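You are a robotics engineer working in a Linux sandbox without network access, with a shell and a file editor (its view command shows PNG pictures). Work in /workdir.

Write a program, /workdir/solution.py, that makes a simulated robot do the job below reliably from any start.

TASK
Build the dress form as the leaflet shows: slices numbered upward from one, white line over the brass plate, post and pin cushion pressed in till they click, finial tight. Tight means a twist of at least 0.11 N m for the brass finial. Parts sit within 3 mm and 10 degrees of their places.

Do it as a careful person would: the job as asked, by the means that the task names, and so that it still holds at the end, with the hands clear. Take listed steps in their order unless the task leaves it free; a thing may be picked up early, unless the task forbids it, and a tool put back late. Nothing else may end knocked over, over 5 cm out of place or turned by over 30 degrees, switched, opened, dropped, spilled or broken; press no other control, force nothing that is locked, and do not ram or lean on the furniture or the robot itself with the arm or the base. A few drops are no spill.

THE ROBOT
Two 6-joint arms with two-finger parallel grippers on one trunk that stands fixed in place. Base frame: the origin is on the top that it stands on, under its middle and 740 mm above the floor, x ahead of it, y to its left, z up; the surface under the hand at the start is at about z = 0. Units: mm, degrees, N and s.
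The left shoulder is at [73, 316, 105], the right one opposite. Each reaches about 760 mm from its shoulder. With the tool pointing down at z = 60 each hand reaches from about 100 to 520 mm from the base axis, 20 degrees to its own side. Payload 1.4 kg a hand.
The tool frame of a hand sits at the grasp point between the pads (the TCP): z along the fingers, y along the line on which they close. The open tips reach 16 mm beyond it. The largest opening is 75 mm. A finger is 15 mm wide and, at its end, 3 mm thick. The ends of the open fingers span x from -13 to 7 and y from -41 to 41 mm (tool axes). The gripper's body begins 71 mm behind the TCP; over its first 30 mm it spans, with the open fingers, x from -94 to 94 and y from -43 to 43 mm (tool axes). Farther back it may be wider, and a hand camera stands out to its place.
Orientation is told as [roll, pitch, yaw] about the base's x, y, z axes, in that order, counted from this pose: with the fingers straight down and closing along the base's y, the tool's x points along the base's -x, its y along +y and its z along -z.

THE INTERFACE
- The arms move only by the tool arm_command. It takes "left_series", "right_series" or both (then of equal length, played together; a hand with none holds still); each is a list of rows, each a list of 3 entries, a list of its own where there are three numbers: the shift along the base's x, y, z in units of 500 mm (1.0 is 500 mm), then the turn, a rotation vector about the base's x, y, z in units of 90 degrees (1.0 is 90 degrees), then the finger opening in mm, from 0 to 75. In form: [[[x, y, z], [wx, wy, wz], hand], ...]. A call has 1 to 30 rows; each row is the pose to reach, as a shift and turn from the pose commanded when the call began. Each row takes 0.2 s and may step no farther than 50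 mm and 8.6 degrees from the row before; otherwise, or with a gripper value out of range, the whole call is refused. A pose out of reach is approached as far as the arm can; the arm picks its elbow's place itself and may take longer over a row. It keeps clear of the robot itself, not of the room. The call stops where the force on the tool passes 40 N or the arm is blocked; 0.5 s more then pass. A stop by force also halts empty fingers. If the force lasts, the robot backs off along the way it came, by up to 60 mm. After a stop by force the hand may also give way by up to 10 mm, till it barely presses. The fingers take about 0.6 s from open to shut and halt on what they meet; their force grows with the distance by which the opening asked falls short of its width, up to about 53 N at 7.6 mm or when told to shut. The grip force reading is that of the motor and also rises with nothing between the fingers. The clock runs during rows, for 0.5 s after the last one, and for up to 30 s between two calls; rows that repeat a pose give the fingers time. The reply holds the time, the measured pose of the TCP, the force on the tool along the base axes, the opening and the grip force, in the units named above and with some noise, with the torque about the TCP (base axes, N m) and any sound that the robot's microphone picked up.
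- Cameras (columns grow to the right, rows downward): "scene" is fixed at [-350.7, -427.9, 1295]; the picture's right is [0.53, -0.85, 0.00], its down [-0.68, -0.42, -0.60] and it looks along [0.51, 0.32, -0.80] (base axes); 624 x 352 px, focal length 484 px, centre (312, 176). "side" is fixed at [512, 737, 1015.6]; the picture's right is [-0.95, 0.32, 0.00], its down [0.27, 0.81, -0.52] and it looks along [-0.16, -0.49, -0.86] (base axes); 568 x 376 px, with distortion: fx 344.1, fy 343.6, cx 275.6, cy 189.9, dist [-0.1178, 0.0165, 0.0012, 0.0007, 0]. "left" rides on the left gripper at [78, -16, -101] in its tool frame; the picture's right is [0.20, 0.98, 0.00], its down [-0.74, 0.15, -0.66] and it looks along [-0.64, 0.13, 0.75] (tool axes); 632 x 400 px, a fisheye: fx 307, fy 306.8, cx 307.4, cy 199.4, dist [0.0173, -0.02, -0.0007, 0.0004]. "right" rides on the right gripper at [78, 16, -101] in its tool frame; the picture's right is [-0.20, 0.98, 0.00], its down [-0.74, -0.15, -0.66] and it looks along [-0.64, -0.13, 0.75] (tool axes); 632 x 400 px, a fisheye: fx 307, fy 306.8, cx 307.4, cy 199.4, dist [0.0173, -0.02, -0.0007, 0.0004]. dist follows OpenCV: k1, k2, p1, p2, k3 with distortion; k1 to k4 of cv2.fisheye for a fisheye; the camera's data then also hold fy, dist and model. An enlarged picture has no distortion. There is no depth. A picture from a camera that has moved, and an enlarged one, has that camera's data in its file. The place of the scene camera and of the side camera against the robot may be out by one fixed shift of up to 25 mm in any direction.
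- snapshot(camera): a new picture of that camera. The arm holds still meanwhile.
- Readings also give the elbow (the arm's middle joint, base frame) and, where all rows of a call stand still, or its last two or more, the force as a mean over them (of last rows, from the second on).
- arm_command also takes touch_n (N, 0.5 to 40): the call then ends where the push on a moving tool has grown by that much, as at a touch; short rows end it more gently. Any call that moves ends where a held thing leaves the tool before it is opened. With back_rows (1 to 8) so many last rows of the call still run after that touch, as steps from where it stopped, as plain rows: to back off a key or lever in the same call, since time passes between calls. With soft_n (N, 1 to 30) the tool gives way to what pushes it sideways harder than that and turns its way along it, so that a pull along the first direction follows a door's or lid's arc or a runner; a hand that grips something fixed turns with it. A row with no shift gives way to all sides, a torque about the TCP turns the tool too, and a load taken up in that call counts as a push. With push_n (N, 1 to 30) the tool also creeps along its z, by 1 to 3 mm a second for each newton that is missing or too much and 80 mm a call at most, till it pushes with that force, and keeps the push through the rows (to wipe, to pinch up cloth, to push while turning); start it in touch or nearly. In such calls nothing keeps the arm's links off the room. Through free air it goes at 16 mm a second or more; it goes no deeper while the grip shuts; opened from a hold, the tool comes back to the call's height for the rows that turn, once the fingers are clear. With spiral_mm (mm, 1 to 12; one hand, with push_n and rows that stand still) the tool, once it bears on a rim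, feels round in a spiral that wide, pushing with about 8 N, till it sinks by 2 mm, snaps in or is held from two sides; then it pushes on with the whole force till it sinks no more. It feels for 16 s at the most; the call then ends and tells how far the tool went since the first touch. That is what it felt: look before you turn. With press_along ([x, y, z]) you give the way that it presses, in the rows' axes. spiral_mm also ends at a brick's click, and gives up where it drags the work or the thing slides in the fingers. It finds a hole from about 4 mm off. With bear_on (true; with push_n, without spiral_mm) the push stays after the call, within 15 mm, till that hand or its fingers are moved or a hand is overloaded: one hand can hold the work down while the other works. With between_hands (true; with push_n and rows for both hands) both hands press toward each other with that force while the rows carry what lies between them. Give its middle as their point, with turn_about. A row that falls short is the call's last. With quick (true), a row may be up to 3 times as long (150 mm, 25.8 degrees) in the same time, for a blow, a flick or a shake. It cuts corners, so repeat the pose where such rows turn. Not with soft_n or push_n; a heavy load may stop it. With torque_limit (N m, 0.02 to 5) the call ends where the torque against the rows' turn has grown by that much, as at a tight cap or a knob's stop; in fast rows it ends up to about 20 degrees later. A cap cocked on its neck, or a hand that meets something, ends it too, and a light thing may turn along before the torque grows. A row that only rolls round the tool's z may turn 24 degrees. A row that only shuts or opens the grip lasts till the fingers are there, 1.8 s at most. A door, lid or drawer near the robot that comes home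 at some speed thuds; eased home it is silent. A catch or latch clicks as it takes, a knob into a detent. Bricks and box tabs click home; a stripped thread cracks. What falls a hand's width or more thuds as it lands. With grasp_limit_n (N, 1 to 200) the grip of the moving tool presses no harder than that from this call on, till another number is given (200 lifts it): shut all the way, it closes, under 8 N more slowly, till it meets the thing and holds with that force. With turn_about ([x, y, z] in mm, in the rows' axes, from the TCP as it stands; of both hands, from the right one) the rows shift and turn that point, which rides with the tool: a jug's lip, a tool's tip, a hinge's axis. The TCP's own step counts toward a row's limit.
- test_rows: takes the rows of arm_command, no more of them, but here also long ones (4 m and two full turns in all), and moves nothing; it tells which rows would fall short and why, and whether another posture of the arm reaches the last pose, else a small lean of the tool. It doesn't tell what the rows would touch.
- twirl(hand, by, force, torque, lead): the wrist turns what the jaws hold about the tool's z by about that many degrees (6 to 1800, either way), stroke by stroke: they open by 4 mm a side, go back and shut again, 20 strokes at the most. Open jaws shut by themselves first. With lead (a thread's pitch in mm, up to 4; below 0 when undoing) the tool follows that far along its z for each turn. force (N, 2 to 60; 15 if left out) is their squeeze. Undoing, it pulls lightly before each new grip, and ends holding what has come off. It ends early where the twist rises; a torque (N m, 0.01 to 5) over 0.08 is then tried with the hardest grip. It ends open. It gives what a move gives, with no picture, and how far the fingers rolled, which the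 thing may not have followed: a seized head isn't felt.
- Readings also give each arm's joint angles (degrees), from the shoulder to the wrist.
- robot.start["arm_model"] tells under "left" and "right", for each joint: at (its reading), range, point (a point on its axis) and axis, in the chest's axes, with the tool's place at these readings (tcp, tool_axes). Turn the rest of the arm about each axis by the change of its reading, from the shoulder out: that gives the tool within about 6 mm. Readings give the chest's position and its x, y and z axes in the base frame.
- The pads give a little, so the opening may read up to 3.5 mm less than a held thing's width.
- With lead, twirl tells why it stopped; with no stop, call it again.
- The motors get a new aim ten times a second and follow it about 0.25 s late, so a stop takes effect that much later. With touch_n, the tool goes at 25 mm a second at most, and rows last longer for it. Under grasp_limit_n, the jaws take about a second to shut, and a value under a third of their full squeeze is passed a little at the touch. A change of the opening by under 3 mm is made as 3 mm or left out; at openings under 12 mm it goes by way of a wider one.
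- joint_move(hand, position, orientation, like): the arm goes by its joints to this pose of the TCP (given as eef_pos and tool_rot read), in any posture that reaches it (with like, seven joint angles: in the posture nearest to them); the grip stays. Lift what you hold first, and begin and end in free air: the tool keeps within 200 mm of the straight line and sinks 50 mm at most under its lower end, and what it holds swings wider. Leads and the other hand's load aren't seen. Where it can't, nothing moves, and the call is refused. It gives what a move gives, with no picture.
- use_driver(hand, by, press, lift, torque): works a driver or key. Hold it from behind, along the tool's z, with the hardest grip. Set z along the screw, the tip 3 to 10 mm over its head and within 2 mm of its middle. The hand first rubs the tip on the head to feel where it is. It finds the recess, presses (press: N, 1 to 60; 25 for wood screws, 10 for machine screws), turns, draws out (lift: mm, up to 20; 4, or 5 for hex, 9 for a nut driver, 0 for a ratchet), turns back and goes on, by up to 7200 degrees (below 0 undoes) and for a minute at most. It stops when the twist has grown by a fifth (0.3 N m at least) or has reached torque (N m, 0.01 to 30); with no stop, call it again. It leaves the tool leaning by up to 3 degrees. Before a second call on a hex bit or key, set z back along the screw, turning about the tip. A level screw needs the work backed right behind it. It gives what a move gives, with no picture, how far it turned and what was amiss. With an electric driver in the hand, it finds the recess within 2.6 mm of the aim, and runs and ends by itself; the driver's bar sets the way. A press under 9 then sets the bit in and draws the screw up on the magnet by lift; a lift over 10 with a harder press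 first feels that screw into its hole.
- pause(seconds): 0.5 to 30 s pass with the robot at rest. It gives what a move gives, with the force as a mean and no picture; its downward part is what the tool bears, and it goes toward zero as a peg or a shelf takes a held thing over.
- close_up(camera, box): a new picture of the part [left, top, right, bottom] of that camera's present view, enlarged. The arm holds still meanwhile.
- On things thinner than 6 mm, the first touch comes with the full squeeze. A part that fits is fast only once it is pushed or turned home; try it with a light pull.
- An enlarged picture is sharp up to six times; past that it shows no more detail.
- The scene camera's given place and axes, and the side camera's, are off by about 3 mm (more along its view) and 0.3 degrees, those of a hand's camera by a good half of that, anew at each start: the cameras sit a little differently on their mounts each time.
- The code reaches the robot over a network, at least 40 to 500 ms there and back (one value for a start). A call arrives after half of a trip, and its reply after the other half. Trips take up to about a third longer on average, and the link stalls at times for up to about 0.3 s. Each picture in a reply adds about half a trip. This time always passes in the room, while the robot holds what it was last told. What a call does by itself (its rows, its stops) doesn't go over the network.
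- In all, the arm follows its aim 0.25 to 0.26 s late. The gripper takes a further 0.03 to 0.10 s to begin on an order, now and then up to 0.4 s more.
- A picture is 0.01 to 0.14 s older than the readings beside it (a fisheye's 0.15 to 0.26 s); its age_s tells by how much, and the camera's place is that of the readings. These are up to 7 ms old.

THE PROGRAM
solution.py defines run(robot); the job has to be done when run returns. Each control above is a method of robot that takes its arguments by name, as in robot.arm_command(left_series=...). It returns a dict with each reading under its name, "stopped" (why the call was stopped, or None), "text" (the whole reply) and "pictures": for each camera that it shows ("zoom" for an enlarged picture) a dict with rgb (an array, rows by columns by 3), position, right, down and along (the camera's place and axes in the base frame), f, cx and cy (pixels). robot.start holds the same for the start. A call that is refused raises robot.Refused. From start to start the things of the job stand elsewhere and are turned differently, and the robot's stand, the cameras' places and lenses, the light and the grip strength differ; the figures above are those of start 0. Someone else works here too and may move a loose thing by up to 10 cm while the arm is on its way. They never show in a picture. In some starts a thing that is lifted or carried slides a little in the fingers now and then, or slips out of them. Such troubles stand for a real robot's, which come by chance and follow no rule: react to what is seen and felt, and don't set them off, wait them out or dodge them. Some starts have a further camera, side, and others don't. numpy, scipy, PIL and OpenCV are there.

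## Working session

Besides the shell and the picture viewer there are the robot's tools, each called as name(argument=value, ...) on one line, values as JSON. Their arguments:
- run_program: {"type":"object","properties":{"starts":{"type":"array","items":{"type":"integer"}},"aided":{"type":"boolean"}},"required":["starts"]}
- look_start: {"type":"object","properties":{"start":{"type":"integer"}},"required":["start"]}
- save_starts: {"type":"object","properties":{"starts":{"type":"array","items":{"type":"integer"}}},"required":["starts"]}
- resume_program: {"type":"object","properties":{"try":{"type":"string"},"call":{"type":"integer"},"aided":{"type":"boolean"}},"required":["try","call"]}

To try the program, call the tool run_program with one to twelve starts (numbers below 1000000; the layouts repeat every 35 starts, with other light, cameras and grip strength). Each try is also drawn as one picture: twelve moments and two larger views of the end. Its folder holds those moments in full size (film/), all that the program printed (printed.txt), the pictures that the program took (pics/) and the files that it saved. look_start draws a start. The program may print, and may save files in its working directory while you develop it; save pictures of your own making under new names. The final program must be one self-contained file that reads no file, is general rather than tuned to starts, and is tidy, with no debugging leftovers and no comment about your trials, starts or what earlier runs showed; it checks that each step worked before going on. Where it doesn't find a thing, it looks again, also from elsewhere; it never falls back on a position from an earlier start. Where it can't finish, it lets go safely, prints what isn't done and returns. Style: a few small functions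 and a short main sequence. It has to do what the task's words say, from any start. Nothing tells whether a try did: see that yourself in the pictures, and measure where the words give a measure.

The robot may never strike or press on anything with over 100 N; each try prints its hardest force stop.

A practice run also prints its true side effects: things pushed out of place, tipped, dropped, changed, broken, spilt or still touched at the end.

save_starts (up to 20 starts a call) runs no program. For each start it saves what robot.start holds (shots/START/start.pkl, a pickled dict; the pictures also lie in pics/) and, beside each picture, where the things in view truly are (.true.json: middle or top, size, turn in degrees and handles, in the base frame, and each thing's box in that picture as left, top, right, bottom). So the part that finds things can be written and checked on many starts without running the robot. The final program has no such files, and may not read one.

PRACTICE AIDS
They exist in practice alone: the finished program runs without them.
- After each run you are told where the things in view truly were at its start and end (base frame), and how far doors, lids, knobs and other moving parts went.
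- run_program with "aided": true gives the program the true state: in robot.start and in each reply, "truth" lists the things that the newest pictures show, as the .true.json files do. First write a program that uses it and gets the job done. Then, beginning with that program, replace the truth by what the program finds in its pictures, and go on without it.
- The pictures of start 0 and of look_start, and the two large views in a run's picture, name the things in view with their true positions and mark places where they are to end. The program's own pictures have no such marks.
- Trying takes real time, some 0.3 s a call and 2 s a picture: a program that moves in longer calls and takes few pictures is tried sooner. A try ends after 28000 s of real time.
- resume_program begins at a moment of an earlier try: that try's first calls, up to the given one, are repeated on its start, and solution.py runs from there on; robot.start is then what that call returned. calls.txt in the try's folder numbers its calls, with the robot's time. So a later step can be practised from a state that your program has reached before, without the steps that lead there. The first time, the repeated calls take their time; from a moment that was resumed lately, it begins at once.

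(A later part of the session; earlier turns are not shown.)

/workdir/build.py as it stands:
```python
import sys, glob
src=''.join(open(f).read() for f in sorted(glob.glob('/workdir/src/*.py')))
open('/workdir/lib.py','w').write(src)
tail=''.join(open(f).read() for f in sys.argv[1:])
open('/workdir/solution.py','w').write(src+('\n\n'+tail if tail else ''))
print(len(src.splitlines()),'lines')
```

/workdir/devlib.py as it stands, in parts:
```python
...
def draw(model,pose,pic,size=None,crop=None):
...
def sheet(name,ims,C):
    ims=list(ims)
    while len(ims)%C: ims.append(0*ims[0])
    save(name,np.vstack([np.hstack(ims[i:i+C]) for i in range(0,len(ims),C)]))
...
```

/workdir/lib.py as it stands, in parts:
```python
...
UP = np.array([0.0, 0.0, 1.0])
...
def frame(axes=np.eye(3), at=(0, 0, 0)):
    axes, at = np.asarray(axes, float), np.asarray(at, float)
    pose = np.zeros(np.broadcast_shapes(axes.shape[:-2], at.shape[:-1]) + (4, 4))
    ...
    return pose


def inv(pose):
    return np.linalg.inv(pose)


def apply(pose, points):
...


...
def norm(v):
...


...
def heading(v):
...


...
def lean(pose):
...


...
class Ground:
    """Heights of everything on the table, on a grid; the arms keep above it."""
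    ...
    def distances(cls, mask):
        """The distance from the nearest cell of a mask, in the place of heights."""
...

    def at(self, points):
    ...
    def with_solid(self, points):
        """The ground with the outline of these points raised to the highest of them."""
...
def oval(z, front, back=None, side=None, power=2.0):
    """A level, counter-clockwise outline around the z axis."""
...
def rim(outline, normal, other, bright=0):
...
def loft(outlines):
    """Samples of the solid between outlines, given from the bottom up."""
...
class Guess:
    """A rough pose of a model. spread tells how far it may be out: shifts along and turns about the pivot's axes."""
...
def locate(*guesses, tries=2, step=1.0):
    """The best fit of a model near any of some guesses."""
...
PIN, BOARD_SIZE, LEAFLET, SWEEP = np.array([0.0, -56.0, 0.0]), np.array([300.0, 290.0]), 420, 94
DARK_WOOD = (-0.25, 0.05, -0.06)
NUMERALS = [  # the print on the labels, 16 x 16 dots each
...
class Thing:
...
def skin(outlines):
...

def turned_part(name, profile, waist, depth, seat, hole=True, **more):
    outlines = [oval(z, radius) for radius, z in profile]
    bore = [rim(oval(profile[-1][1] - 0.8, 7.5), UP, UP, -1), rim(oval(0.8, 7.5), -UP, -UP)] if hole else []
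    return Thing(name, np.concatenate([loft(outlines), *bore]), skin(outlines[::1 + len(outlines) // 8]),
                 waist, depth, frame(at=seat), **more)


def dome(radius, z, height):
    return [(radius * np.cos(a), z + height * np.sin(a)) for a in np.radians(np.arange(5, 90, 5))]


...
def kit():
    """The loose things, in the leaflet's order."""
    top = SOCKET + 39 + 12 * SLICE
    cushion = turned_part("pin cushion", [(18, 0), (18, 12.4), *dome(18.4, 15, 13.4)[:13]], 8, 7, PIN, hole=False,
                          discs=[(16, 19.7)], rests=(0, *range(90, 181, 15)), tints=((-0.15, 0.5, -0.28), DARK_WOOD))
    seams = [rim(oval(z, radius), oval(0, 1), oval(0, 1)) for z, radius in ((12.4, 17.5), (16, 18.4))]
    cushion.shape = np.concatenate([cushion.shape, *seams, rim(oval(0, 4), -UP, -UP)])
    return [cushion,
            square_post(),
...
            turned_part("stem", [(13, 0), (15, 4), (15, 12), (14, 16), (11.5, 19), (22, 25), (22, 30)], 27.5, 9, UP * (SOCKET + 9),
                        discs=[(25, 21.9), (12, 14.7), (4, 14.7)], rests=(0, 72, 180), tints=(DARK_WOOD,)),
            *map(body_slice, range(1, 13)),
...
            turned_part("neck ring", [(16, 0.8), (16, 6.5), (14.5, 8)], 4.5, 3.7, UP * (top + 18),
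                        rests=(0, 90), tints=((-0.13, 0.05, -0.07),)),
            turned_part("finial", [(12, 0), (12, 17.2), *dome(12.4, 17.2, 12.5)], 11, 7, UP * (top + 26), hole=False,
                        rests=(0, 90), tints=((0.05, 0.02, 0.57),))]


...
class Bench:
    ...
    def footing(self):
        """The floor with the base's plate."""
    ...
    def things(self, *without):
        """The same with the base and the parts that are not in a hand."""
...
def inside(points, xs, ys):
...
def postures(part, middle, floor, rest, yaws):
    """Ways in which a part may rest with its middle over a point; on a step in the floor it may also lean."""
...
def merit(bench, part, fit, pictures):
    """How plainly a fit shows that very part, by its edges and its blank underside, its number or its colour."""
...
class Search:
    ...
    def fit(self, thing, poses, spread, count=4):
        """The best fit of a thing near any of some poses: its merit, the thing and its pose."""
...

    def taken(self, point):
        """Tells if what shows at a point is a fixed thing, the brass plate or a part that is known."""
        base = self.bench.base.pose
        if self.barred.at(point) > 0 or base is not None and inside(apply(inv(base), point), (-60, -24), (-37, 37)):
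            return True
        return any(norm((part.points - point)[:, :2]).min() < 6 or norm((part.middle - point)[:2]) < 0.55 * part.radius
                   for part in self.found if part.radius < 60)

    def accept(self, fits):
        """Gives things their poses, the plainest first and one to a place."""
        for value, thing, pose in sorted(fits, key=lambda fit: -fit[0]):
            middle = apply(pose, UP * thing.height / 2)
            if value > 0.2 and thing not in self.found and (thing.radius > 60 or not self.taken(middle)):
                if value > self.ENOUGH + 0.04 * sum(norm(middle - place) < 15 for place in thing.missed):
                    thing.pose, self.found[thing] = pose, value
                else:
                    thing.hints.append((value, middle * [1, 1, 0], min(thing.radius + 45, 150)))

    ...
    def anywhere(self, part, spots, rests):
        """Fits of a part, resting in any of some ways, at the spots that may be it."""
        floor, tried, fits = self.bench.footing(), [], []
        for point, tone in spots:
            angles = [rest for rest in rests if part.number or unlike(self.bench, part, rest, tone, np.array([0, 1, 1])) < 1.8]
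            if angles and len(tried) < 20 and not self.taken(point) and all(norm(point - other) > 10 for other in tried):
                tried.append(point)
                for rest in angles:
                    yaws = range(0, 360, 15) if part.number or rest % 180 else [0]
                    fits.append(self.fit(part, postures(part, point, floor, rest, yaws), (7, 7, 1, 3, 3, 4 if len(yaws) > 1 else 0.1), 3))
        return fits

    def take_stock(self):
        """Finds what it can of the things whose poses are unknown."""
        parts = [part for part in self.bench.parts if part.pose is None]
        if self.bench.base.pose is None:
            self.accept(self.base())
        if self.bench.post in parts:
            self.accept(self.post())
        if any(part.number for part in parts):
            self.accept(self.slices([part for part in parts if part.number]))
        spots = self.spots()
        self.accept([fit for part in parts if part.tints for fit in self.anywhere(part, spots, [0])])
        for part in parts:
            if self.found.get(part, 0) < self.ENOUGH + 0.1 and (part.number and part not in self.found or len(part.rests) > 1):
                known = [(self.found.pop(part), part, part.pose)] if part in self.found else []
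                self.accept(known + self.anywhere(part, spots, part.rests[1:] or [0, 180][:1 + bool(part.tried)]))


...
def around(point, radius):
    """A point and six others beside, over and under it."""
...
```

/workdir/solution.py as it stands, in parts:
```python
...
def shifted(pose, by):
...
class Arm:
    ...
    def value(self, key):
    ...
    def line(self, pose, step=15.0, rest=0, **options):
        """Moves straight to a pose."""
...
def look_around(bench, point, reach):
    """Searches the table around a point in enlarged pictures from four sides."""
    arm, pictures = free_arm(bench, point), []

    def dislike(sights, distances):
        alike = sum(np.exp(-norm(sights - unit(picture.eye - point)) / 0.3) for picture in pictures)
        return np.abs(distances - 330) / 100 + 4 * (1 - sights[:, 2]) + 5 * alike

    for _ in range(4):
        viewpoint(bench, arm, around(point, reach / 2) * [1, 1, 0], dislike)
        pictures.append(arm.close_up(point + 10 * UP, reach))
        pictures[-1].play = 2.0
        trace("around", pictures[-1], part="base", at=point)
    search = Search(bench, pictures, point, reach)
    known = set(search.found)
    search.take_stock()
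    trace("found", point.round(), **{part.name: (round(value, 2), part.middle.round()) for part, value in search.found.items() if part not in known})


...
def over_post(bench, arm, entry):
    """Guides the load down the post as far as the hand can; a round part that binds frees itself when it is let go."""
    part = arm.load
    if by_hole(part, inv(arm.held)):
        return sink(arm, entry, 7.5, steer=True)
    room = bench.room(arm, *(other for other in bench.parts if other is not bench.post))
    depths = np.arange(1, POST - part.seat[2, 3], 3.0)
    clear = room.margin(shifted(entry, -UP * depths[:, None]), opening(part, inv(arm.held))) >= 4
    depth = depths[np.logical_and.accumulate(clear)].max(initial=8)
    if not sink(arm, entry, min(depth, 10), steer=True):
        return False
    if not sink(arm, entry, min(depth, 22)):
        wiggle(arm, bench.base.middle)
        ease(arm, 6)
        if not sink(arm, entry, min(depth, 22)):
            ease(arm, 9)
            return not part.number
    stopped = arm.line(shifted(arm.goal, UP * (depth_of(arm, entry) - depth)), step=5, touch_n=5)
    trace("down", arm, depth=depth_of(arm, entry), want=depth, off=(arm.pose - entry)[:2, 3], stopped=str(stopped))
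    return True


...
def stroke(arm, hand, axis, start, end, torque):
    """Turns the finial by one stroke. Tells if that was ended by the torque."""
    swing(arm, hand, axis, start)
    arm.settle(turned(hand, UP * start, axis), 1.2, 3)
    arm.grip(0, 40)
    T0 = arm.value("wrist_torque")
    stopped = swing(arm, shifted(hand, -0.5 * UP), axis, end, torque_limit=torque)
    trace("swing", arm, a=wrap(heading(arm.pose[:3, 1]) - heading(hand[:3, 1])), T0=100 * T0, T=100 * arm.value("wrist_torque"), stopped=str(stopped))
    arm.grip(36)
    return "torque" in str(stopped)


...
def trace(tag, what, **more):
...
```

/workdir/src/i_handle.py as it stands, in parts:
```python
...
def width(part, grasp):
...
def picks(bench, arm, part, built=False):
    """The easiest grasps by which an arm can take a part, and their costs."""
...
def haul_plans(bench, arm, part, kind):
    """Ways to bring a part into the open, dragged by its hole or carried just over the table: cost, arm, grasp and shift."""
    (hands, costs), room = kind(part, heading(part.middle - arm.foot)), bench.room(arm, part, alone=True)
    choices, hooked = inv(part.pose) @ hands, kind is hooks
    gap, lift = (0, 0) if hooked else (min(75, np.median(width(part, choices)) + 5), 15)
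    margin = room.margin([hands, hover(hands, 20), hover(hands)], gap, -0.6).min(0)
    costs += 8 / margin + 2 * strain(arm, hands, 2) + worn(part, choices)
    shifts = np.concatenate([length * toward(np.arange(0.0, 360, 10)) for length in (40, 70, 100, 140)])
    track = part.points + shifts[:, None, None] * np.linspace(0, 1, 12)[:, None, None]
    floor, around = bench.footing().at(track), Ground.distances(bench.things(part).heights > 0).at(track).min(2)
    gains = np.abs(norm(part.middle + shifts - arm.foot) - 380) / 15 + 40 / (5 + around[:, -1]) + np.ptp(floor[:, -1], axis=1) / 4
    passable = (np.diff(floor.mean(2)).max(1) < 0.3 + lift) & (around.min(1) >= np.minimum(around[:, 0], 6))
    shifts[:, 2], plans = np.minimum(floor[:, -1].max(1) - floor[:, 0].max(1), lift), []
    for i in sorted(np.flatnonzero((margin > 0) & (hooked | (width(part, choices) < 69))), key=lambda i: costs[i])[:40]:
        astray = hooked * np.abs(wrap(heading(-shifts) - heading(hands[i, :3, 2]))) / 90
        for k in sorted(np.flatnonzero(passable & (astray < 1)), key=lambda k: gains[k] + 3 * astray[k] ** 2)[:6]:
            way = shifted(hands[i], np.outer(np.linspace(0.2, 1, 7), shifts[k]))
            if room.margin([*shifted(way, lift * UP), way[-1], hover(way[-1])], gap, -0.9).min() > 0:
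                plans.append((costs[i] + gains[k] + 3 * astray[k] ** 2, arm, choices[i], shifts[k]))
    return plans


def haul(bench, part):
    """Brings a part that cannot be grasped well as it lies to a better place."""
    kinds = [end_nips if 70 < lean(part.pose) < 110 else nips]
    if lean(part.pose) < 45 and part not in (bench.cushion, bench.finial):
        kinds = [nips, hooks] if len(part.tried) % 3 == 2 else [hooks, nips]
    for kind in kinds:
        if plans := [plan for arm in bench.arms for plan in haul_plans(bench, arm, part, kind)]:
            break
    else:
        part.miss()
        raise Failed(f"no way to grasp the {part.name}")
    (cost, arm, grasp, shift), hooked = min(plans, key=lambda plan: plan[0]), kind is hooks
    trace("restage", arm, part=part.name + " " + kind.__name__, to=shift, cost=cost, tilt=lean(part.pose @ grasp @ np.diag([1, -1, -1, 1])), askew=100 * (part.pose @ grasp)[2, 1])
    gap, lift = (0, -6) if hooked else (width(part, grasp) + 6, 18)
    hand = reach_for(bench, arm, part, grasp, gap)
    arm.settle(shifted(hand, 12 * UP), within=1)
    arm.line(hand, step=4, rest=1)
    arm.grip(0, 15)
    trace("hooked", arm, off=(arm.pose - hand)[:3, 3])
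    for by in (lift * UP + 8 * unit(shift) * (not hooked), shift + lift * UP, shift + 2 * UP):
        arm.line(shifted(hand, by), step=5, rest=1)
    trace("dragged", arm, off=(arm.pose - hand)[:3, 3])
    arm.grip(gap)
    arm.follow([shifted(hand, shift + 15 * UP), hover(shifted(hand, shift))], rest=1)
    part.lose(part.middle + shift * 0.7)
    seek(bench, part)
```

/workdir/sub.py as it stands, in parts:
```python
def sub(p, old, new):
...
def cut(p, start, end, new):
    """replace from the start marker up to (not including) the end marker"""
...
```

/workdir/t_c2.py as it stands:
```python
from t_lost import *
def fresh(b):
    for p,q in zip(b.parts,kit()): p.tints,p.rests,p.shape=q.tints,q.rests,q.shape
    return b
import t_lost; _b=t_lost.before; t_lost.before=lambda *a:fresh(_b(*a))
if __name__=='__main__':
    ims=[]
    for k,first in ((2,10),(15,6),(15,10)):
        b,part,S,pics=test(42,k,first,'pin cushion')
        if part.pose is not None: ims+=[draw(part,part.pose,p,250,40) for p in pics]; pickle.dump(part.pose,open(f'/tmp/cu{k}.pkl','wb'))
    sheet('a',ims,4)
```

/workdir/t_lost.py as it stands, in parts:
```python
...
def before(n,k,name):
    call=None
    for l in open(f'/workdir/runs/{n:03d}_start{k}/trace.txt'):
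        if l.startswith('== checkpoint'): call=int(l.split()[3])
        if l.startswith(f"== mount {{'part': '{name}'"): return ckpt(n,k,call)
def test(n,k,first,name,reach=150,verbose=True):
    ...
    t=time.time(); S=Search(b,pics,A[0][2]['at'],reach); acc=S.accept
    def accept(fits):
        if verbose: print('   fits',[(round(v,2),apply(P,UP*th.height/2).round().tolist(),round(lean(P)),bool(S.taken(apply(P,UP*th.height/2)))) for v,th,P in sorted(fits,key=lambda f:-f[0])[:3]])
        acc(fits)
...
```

View /workdir/v/a.png

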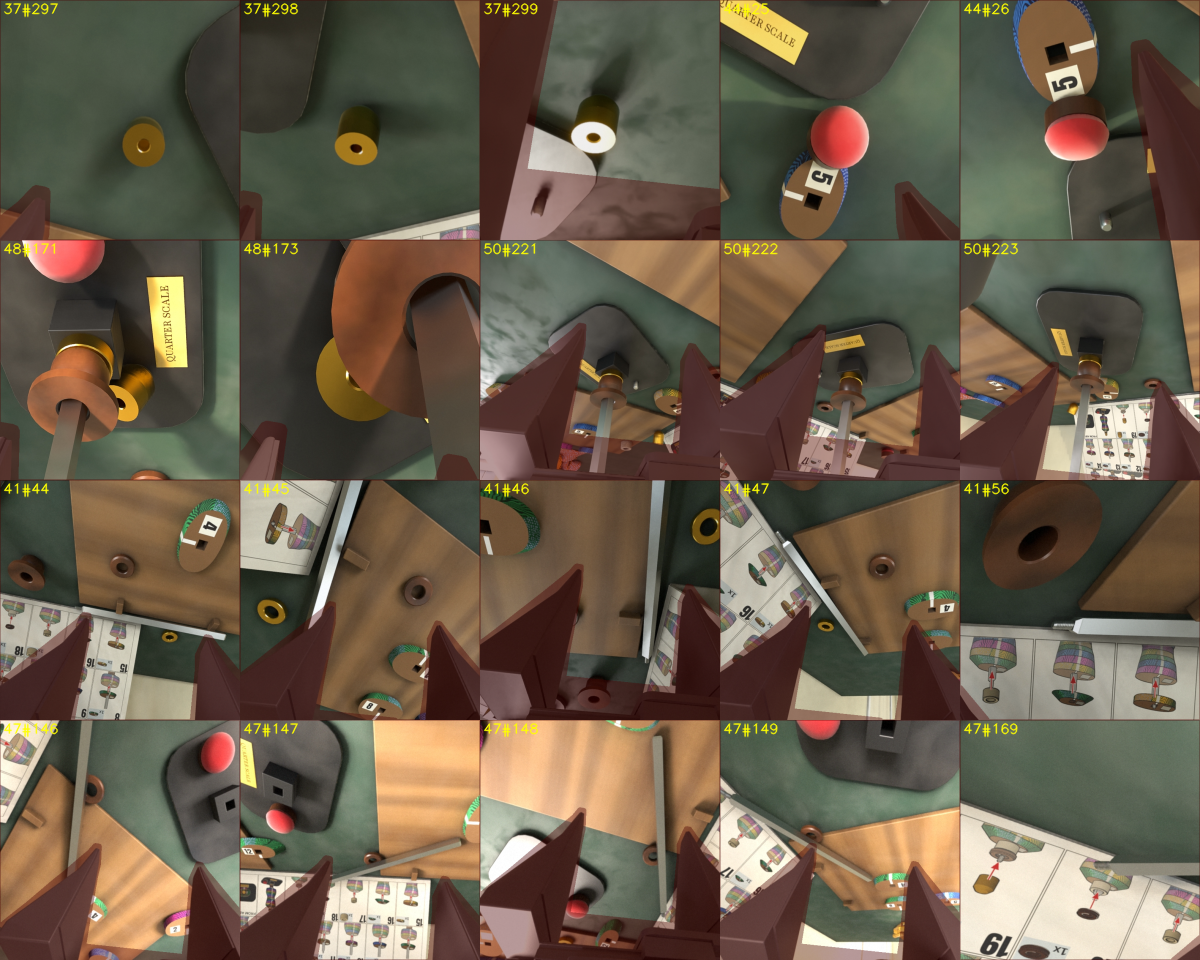

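```bash
cd /workdir && export OMP_NUM_THREADS=1 OPENBLAS_NUM_THREADS=1 && cat > e1.py <<'E'
from sub import *
cut('f_','def turned_part(','def dome(','''def turned_part(name, profile, waist, depth, seat, blind_hole=None, **more):
    outlines = [oval(z, radius) for radius, z in profile]
    bore = [rim(oval(profile[-1][1] - 0.8, 7.5), UP, UP, -1), rim(oval(0.8, 7.5), -UP, -UP)]
    holes = [rim(oval(0, blind_hole), -UP, -UP)] if blind_hole else bore
    return Thing(name, np.concatenate([loft(outlines), *holes]), skin(outlines[::1 + len(outlines) // 8]),
                 waist, depth, frame(at=seat), **more)


''')
sub('f_','8, 7, PIN, hole=False,','8, 7, PIN, blind_hole=4,')
sub('f_',', *seams, rim(oval(0, 4), -UP, -UP)])',', *seams])')
sub('f_','''hole=False,
                        rests=(0, 90), tints=((0.05, 0.02, 0.57),))''','''blind_hole=3.7,
                        rests=(0, 90, 180), tints=((0.05, 0.02, 0.57),))''')
cut('h_ufind','    def taken(','    def accept(','''    def supports(self, thing):
        """The slices on which a round part may have landed."""
        return [part for part in self.found if part.number and not part.mounted and thing.tints and thing.tried]

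    def taken(self, thing, point):
        """Tells if what shows at a point is a fixed thing, the brass plate or a part that is known."""
        base = self.bench.base.pose
        if self.barred.at(point) > 0 or base is not None and inside(apply(inv(base), point), (-60, -24), (-37, 37)):
            return True
        return any(norm((part.points - point)[:, :2]).min() < 6 or norm((part.middle - point)[:2]) < 0.55 * part.radius
                   for part in self.found if part.radius < 60 and part not in self.supports(thing))

''')
sub('h_ufind','not self.taken(middle)','not self.taken(thing, middle)')
sub('h_ufind','not self.taken(point)','not self.taken(part, point)')
sub('h_ufind','''        floor, tried, fits = self.bench.footing(), [], []
''','''        floor, tried, fits = self.bench.footing(), [], []
        for support in self.supports(part):
            floor = floor.with_solid(support.points)
''')
sub('h_ufind','''                self.accept(known + self.anywhere(part, spots, part.rests[1:] or [0, 180][:1 + bool(part.tried)]))''',
'''                rests = [rest for rest in part.rests[1:] or (0, 180) if rest <= 90 or part.tried]
                self.accept(known + self.anywhere(part, spots, rests))''')
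sub('i_handle','+ 5), 15)','+ 5), 45)')
sub('i_handle','''    passable = (np.diff(floor.mean(2)).max(1) < 0.3 + lift) & (around.min(1) >= np.minimum(around[:, 0], 6))
''','''    around[:, :-1] = Ground.distances(bench.things(part).heights > 0.8 * lift).at(track[:, :-1]).min(2)
    passable = (np.diff(floor.mean(2)).max(1) < 0.3 + lift) & (around.min(1) >= np.minimum(around[:, 0], 6))
''')
sub('i_handle','(width(part, grasp) + 6, 18)','(width(part, grasp) + 6, 48)')
sub('t_lost.py','S.taken(apply(P','S.taken(th,apply(P')
sub('t_lost.py','''l.startswith(f"== mount {{'part': '{name}'")''','''l.startswith("== ") and f"{{'part': '{name}'" in l''')
E
python3 e1.py; python3 build.py; cat > t_x2.py <<'E'
from t_c2 import *
ims=[]
for k,first,name,reach in ((37,29,'pin cushion',150),(37,289,'finial',150),(37,297,'finial',65),(44,21,'pin cushion',150),(44,25,'pin cushion',70),(19,155,'stem',150),(50,229,'finial',65)):
    b,part,S,pics=test(43,k,first,name,reach)
    if part.pose is not None:
        ims+=[draw(part,part.pose,p,200,40) for p in pics[:2]]; print('   picks',[len(picks(b,a,part)[0]) for a in b.arms])
sheet('a',ims,6)
E
python3 t_x2.py | sed 's/np.float64//g'
```

```text
2631 lines
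   fits [((0.6), [353.0, 489.0, 35.0], 1, False), ((0.57), [352.0, 489.0, 35.0], 2, False)]
37 pin cushion 0.5969155418264809 (array([352.5 , 488.89,  35.26]), (1.3101006259298191)) 1
   picks [40, 0]
   fits [((0.27), [417.0, 172.0, 15.0], 0, False), ((0.26), [425.0, 172.0, 15.0], 0, False), (-1.0, [198.0, 14.0, 35.0], 0, False)]
   fits [((0.28), [418.0, 171.0, 15.0], 177, False), ((0.25), [417.0, 172.0, 15.0], 178, False), ((0.11), [420.0, 172.0, 12.0], 90, False)]
37 finial None None 2
   fits [((0.28), [416.0, 173.0, 15.0], 1, False), ((0.26), [416.0, 173.0, 15.0], 1, False)]
   fits [((0.51), [416.0, 171.0, 15.0], 179, False), ((0.5), [416.0, 171.0, 15.0], 179, False), ((0.12), [415.0, 170.0, 13.0], 90, False)]
37 finial 0.5099134793263818 (array([416.22, 170.92,  14.87]), (179.1354321703213)) 2
   picks [40, 12]
   fits [((0.61), [218.0, -137.0, 21.0], 25, False)]
44 pin cushion 0.6076082019722826 (array([ 218.35, -137.06,   21.  ]), (24.919560551642714)) 1
   picks [28, 40]
   fits [((0.71), [218.0, -137.0, 22.0], 25, False)]
44 pin cushion 0.7081203212453971 (array([ 217.95, -137.11,   22.04]), (25.181903026819477)) 1
   picks [28, 40]
   fits [((0.24), [159.0, 70.0, 20.0], 1, False), ((0.21), [161.0, 79.0, 20.0], 0, False), ((0.19), [329.0, -108.0, 36.0], 0, False)]
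   fits [((0.22), [159.0, 61.0, 32.0], 164, False), ((0.2), [160.0, 76.0, 23.0], 71, False), ((0.19), [356.0, -39.0, 30.0], 180, False)]
19 stem None None 34
   fits [((0.27), [467.0, 67.0, 25.0], 24, False), ((0.27), [466.0, 68.0, 25.0], 24, False), ((-0.15), [498.0, 55.0, 15.0], 0, True)]
   fits [((0.26), [465.0, 68.0, 20.0], 90, False), ((0.26), [465.0, 68.0, 20.0], 90, False), ((0.25), [462.0, 65.0, 23.0], 172, False)]
50 finial None None 6
```

View /workdir/v/a.png

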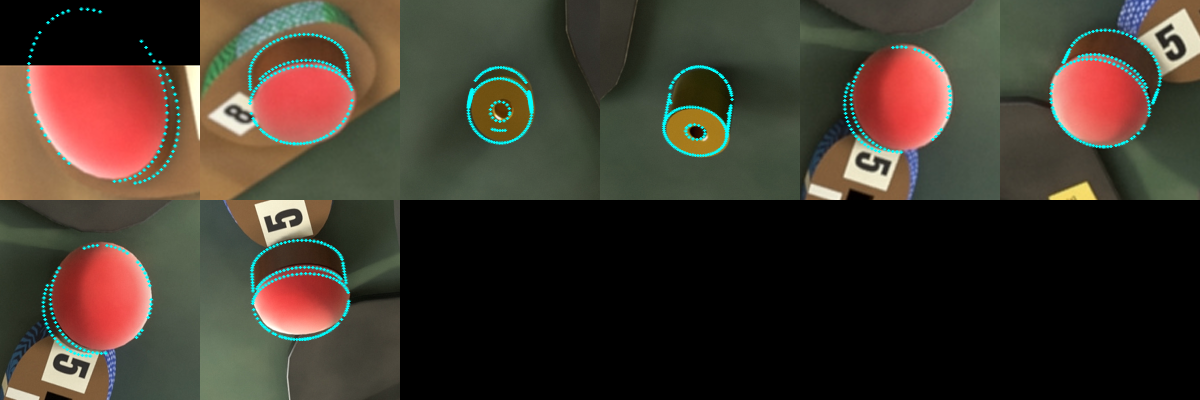

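```bash
cd /workdir && export OMP_NUM_THREADS=1 OPENBLAS_NUM_THREADS=1 && cat > t_x2.py <<'E'
from t_c2 import *
b,part,S,pics=test(43,50,229,'finial',65,False)
v,_,pose=S.fit(part,postures(part,np.array([465.,68,0]),b.footing(),90,range(0,360,15)),(7,7,1,3,3,4),3); part.pose=pose; print(v,part.middle,lean(pose),heading(pose[:3,2]))
ims=[draw(part,pose,p,250,35) for p in pics]
for p in S.pictures:
    f=locate(Guess(part,pose,[p],(5,5,1.5,2,2,5))); print(round(f.score,2),round(merit(b,part,f,[p]),2),(f.pose-pose)[:3,3],norm(p.eye-part.middle).round()); ims.append(draw(part,f.pose,p,250,35))
sheet('a',ims,4)
E
python3 t_x2.py | sed 's/np.float64//g'
```

```text
50 finial None None 6
0.27236317771491253 [465.06  68.04  20.22] 90.21721779247979 150.69092449952055
0.52 0.34 [ 0.25  1.04 -0.08] 336.0
0.31 0.25 [-3.27 -7.79  0.15] 202.0
0.28 0.22 [ 0.96 -0.79  0.25] 336.0
0.35 0.18 [-0.02 -0.42 -0.03] 268.0
```

View /workdir/v/a.png

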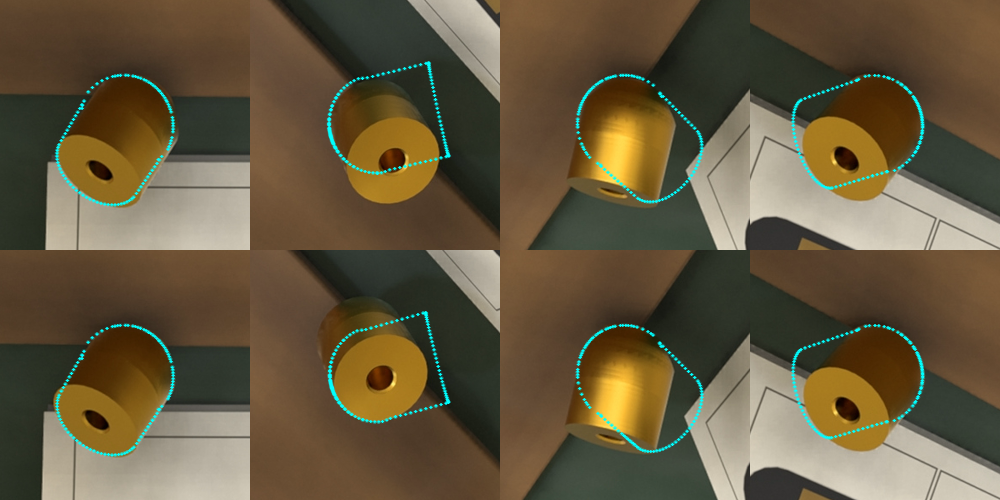

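```bash
cd /workdir && export OMP_NUM_THREADS=1 OPENBLAS_NUM_THREADS=1 && cat > e1.py <<'E'
from sub import *
sub('f_','rests=(0, *range(90, 181, 15))','rests=DOME_RESTS')
sub('f_','rests=(0, 90, 180), tints=((0.05, 0.02, 0.57),))','discs=[(0, 11.7)], rests=DOME_RESTS, tints=((0.05, 0.02, 0.57),))')
sub('f_','DARK_WOOD = (-0.25, 0.05, -0.06)','DARK_WOOD, DOME_RESTS = (-0.25, 0.05, -0.06), (0, *range(90, 181, 15))')
sub('t_c2.py','p.tints,p.rests,p.shape=q.tints,q.rests,q.shape','p.tints,p.rests,p.shape,p.discs=q.tints,q.rests,q.shape,q.discs')
E
python3 e1.py; python3 build.py; cat > t_x2.py <<'E'
from t_c2 import *
for n,k,first,reach in ((43,50,229,65),(42,19,483,150),(43,37,297,65),(43,48,169,65)):
    b,part,S,pics=test(n,k,first,'finial',reach)
    if part.pose is not None: print('   picks',[len(picks(b,a,part)[0]) for a in b.arms],[len(haul_plans(b,a,part,nips)) for a in b.arms])
# in-hand regression
part=KIT['finial']; old=replace(part,shape=part.shape[~((norm(part.shape[:,:3])<4))],discs=[])
for n,k in ((39,7),(39,9),(39,16)):
    for i,(t,p,m) in enumerate(log(n,k)):
        if m.get('part')=='finial' and t in('held','look'):
            f=[locate(Guess(x,m['pose'],[p],(2,2,2,2,2,2))) for x in (old,part)]
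            print(k,t,[round(x.score,2) for x in f],(f[0].pose-f[1].pose)[:3,3].round(1),end=' | ')
    print()
E
python3 t_x2.py | sed 's/np.float64//g'
```

```text
2631 lines
   fits [((0.27), [467.0, 67.0, 25.0], 24, False), ((0.27), [466.0, 68.0, 25.0], 24, False), ((-0.15), [498.0, 55.0, 15.0], 0, True)]
   fits [((0.65), [463.0, 69.0, 23.0], 158, False), ((0.64), [463.0, 69.0, 22.0], 158, False), ((0.64), [463.0, 69.0, 23.0], 158, False)]
50 finial 0.645305964793984 (array([462.86,  68.58,  22.55]), (157.95174485090587)) 29
   picks [32, 40] [240, 220]
   fits [((0.28), [504.0, -67.0, 22.0], 24, False), ((0.27), [505.0, -67.0, 22.0], 8, False)]
   fits [((0.32), [507.0, -70.0, 21.0], 136, False), ((0.32), [511.0, -71.0, 22.0], 159, False), ((0.32), [506.0, -69.0, 20.0], 91, False)]
19 finial None None 22
   fits [((0.28), [416.0, 173.0, 15.0], 1, False), ((0.26), [416.0, 173.0, 15.0], 1, False)]
   fits [((0.52), [416.0, 171.0, 15.0], 179, False), ((0.5), [416.0, 171.0, 15.0], 179, False), ((0.16), [417.0, 172.0, 15.0], 165, False)]
37 finial 0.5235344289370625 (array([416.19, 170.8 ,  14.84]), (179.0811530857254)) 5
   picks [40, 12] [200, 162]
   fits [((0.42), [360.0, 334.0, 22.0], 1, False), ((0.39), [361.0, 326.0, 22.0], 1, False)]
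   fits [((0.79), [360.0, 333.0, 22.0], 159, False), ((0.78), [360.0, 332.0, 22.0], 159, False), ((0.77), [360.0, 333.0, 22.0], 158, False)]
48 finial 0.7940457850559195 (array([360.21, 332.94,  22.01]), (158.76558516486082)) 4
   picks [5, 0] [0, 0]
7 look [0.88, 0.88] [0. 0. 0.] | 7 held [0.87, 0.87] [0. 0. 0.] | 7 held [0.96, 0.96] [0. 0. 0.] | 7 held [0.92, 0.92] [0. 0. 0.] | 
9 look [0.86, 0.86] [0. 0. 0.] | 9 held [0.84, 0.84] [0. 0. 0.] | 9 held [0.87, 0.87] [0. 0. 0.] | 9 held [0.82, 0.82] [0. 0. 0.] | 
16 look [0.81, 0.81] [0. 0. 0.] | 16 held [0.84, 0.84] [0. 0. 0.] | 16 held [0.95, 0.95] [0. 0. 0.] | 16 held [0.96, 0.96] [0. 0. 0.] | 
```

```bash
cd /workdir && cat build.py; sed -n 1,40p src/a_geom.py; grep -n "trace" src/a_geom.py src/b_pic.py src/d_cal.py; tail -5 runs/039_start7/calls.txt | cut -c1-200; python3 -m pyflakes --version; awk 'length>130' src/*.py | grep -v "^ *trace(" | wc -l;  awk 'length>120' src/*.py | grep -v "^ *trace(" | wc -l
```

```text
import sys, glob
src=''.join(open(f).read() for f in sorted(glob.glob('/workdir/src/*.py')))
open('/workdir/lib.py','w').write(src)
tail=''.join(open(f).read() for f in sys.argv[1:])
open('/workdir/solution.py','w').write(src+('\n\n'+tail if tail else ''))
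print(len(src.splitlines()),'lines')
"""Builds the dress form with the two arms and their hand cameras.

Lengths are in mm, angles in degrees, poses are 4 x 4 matrices in the base frame.
"""
import contextlib
import copy
import functools
import itertools
import re
from dataclasses import dataclass, field, replace

import cv2
import numpy as np
from scipy import ndimage
from scipy.linalg import block_diag
from scipy.spatial.transform import Rotation

UP = np.array([0.0, 0.0, 1.0])
DOWN = np.diag([-1.0, 1.0, -1.0])


class Failed(Exception):
    """A step did not work."""


class Blocked(Failed):
    """An arm found no way to a pose."""


class Missing(Exception):
    """A part is not to be found."""


# ---------------------------------------------------------------- geometry

def rot(vector):
    return Rotation.from_rotvec(np.array(vector, float), degrees=True).as_matrix()


def rotvec(matrix):
1395 2722.5 s arm_command
1396 2722.8 s close_up
1397 2724.6 s arm_command
1398 2725.9 s pause
1399 2730.9 s arm_command
36
89
python3.13: No module named pyflakes
```

```bash
cd /workdir && cat > e1.py <<'E'
from sub import *
sub('j_job','    T0 = arm.value("wrist_torque")\n','')
sub('j_job','T0=100 * T0, ','')
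sub('j_job','    stopped = arm.line(shifted(arm.goal, UP * (depth_of','    arm.line(shifted(arm.goal, UP * (depth_of')
sub('j_job',', off=(arm.pose - entry)[:2, 3], stopped=str(stopped))',', off=(arm.pose - entry)[:2, 3])')
sub('h_view','    known = set(search.found)\n','')
sub('h_view','if part not in known})','if value != 1.0})')
E
python3 e1.py; cat > final.py <<'E'
import glob, re, ast
src=''.join(open(f).read() for f in sorted(glob.glob('/workdir/src/*.py')))
src=''.join(l for l in src.splitlines(True) if not l.lstrip().startswith('trace('))
assert 'trace' not in src
open('/workdir/solution.py','w').write(src)
tree=ast.parse(src); print(len(src.splitlines()),'lines')
for fn in ast.walk(tree):
    if isinstance(fn,ast.FunctionDef):
        names=[n for n in ast.walk(fn) if isinstance(n,ast.Name)]
        used={n.id for n in names if isinstance(n.ctx,ast.Load)}
        un=({n.id for n in names}|{a.arg for a in fn.args.args})-used-{'_','self','cls'}
        if un: print('unused in',fn.name,un)
        if len(re.findall(r'\b'+fn.name+r'\b',src))<2 and not fn.name.startswith('__') and fn.name!='run': print('unused function',fn.name)
for n in tree.body:
    if isinstance(n,ast.Assign):
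        for t in ast.walk(n.targets[0]):
            if isinstance(t,ast.Name) and len(re.findall(r'\b'+t.id+r'\b',src))<2: print('unused constant',t.id)
for m in ('copy','functools','itertools','re','contextlib'):
    if m+'.' not in src: print('unused import',m)
E
python3 final.py; awk 'length>130' solution.py
```

```text
2596 lines
unused in haul {'cost'}
unused in onto_pin {'bench'}
unused in into_socket {'bench'}
unused in onto_tip {'bench'}
unused in post {'floor'}
        poses = [shifted(turned(pose, by[3:], centre), by[:3]) for pose, centre, by in zip(poses, centres, step[:views].reshape(-1, 6))]
            angle, slopes = np.radians(2 * heading(picture.project(points + ahead) - at)), picture.project(points + np.eye(3)[:, None]) - at
    wide = [Guess(guess.model, turned(guess.pose, axes @ turn, guess.pivot[:3, 3]), guess.pictures, spread, guess.pivot) for turn in turns]
    shape = [edge([a[k], b[k]], unit(np.cross(b[k] - a[k], UP)), face, step=6) for a, b in zip(ring, ring[1:]) for k, face in enumerate((-UP, UP))]
            turned_part("collar", [(15, 0.6), (15, 8.2), (14.2, 9)], 5, 4.2, UP * SOCKET, rests=(0, 90), tints=((0.05, 0, 0.47),)),
            turned_part("stem", [(13, 0), (15, 4), (15, 12), (14, 16), (11.5, 19), (22, 25), (22, 30)], 27.5, 9, UP * (SOCKET + 9),
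            turned_part("neck", [(14.2, 0.5), (14.2, 17), (13.2, 18)], 10, 8, UP * top, rests=(0, 90), tints=((0.27, -0.17, -0.14),)),
    peaks = sorted(map(tuple, np.argwhere((best == ndimage.maximum_filter(best, reach)) & (best > 0))), key=lambda peak: -best[peak])
    upward, steps = np.cross(across, normal), np.mean(np.percentile(sheet @ across, [1, 99])) + np.arange(-45, 46 + LEAFLET) - LEAFLET / 2
    strip = centre + (steps - centre @ across)[:, None, None] * across + (np.arange(10, 50, 3) - centre[2])[:, None] * upward / upward[2]
            for middle in pattern_places([ndimage.white_tophat(image, 9).clip(0, 0.2)], [places], bar, range(0, 180, 2), 2, self.open):
                    fits.append(self.fit(part, postures(part, point, floor, rest, yaws), (7, 7, 1, 3, 3, 4 if len(yaws) > 1 else 0.1), 3))
    ways = np.array(list(itertools.product(range(0, 360, 12), range(-10, 51, 10), (170, 220, 280, 350, 430), (22, 38, 52))), float)
    hidden = (bench.stand().at(lines) > lines[..., 2] + 8).any(1) | (unit(body[norm(body - point) > 60][::3] - point) @ sights.T > np.cos(0.2)).any(0)
    tips = [locate(Guess(tip, fit.pose, pictures, (1, 1, 1, 0.1, 0.1, 0.1), frame(at=apply(fit.pose, UP * POST)))) for fit in fits]
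    viewpoint(bench, arm, np.concatenate([around(end, 25) for end in ends]), lambda sights, distances: distances / 200 + 4 * (1 - sights[:, 2]))
    both_ways = [fit_post(post, turned(post.pose, UP * turn, apply(post.pose, UP * SHOULDER_AT / 2)), pictures) for turn in (0, 180)]
    return np.where(margin > 0, 8 / np.maximum(margin, 1) + strain(room.arm, hands) + strain(room.arm, hover(hands, 70)).clip(0, 2) + 3 * askew ** 2, np.inf)
        cost = np.where(by_hole(part, choices), 3 + np.abs(leaning - 42) / 10, cost) + np.maximum(wedge(part, choices), 0) ** 2 / 20
        return [((side * angle, 0, 0), 12, (angle - 60) / 3) for angle in (60, 65, 70, 75) for side in (1, -1)] + [((180, 0, 0), 0, 20)]
        found.append((shifted(stance, spots[good] + height * UP), 40 / np.minimum(around[good], 80), np.full(good.sum(), dislike)))
        after = wishes[aim] + grasp_costs(bench.room(builder, part, alone=True, built=built), part, poses[near[best]] @ wanted[aim], wanted[aim])
    azimuth, tilt, spin = np.array(list(itertools.product(radial + np.arange(-90, 91, 10), range(30, 63, 4), (-55, -30, 0, 30, 55)))).T[..., None]
    if not set_right(picture, Guess(arm.load, arm.pose @ arm.held, [picture.without(arm.hulls, 1)], (3, 3, 3, 0.3, 0.3, 0.3)), 1.5):
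        return Guess(target, found, [picture.without(hiding, 2) for picture in pictures], (*spread, 0.1, 0.1, 0.3), frame(at=point))
    (pose, found), met = fit_together(guesses, [guess.pose for guess in guesses], [0.01, 3, 3][:len(pictures)], 2.5 + 2 * (part is bench.post))
    arm.follow([shifted(turned(hand, UP * 2.5 * np.sin(np.radians(a / 2)), axis), 3 * toward(a)) for a in range(0, 720, 45)] + [hand])
    fit = locate_widely(Guess(base, base.pose, [picture], (6, 6, 1.5, 0.2, 0.2, 3)), np.outer(range(-24, 25, 6), UP), (12, 12, 0.8, 0.2, 0.2, 3))
    choices = np.array([pinch(UP * base.waist, azimuth, tilt, base.depth) for azimuth in range(0, 360, 90) for tilt in (0, 10, 20)])
    cost = np.where(room.margin(np.concatenate([sweep, hover(sweep)]), 50) > 0, 0, np.inf).max(0) + strain(arm, sweep.reshape(-1, 4, 4)).reshape(8, -1).max(0)
            if costs[i, k] < 9 and room.margin([shifted(hands[i, k], UP * up) for up in (18, 4 if by_hole(part, choices[i]) else -8)], opening(part, choices[i])).min() >= 4:
    choices = np.array([pinch(UP * (POST - below), azimuth, tilt, 9) for azimuth in range(0, 360, 90) for tilt in (10, 15, 20, 25) for below in (55, 65)])
    cost = strain(arm, hands) + strain(arm, backed(hands, 30)) + np.abs(choices[:, 2, 2] + 1) * 10 + np.abs(wrap(heading(-hands[:, :3, 0]) - radial)) / 30
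    fit = locate(guess) if seated else locate_widely(guess, itertools.product((0, 12, -12), (0, 12, -12), (0,)), (3, 3, 5, 6, 6, 6))
    fit = locate_widely(Guess(finial, flat(finial.pose[:3, 3]), [picture], (2, 2, 2, 0.3, 0.3, 0.1)), [(0, 0, 0)], (9, 9, 1, 0.3, 0.3, 0.1))
    below = locate(Guess(ring, flat([*fit.pose[:2, 3], ring.pose[2, 3]]), [picture.without([finial.points], 0.5)], (0.5, 0.5, 2, 0.3, 0.3, 0.1)))
```

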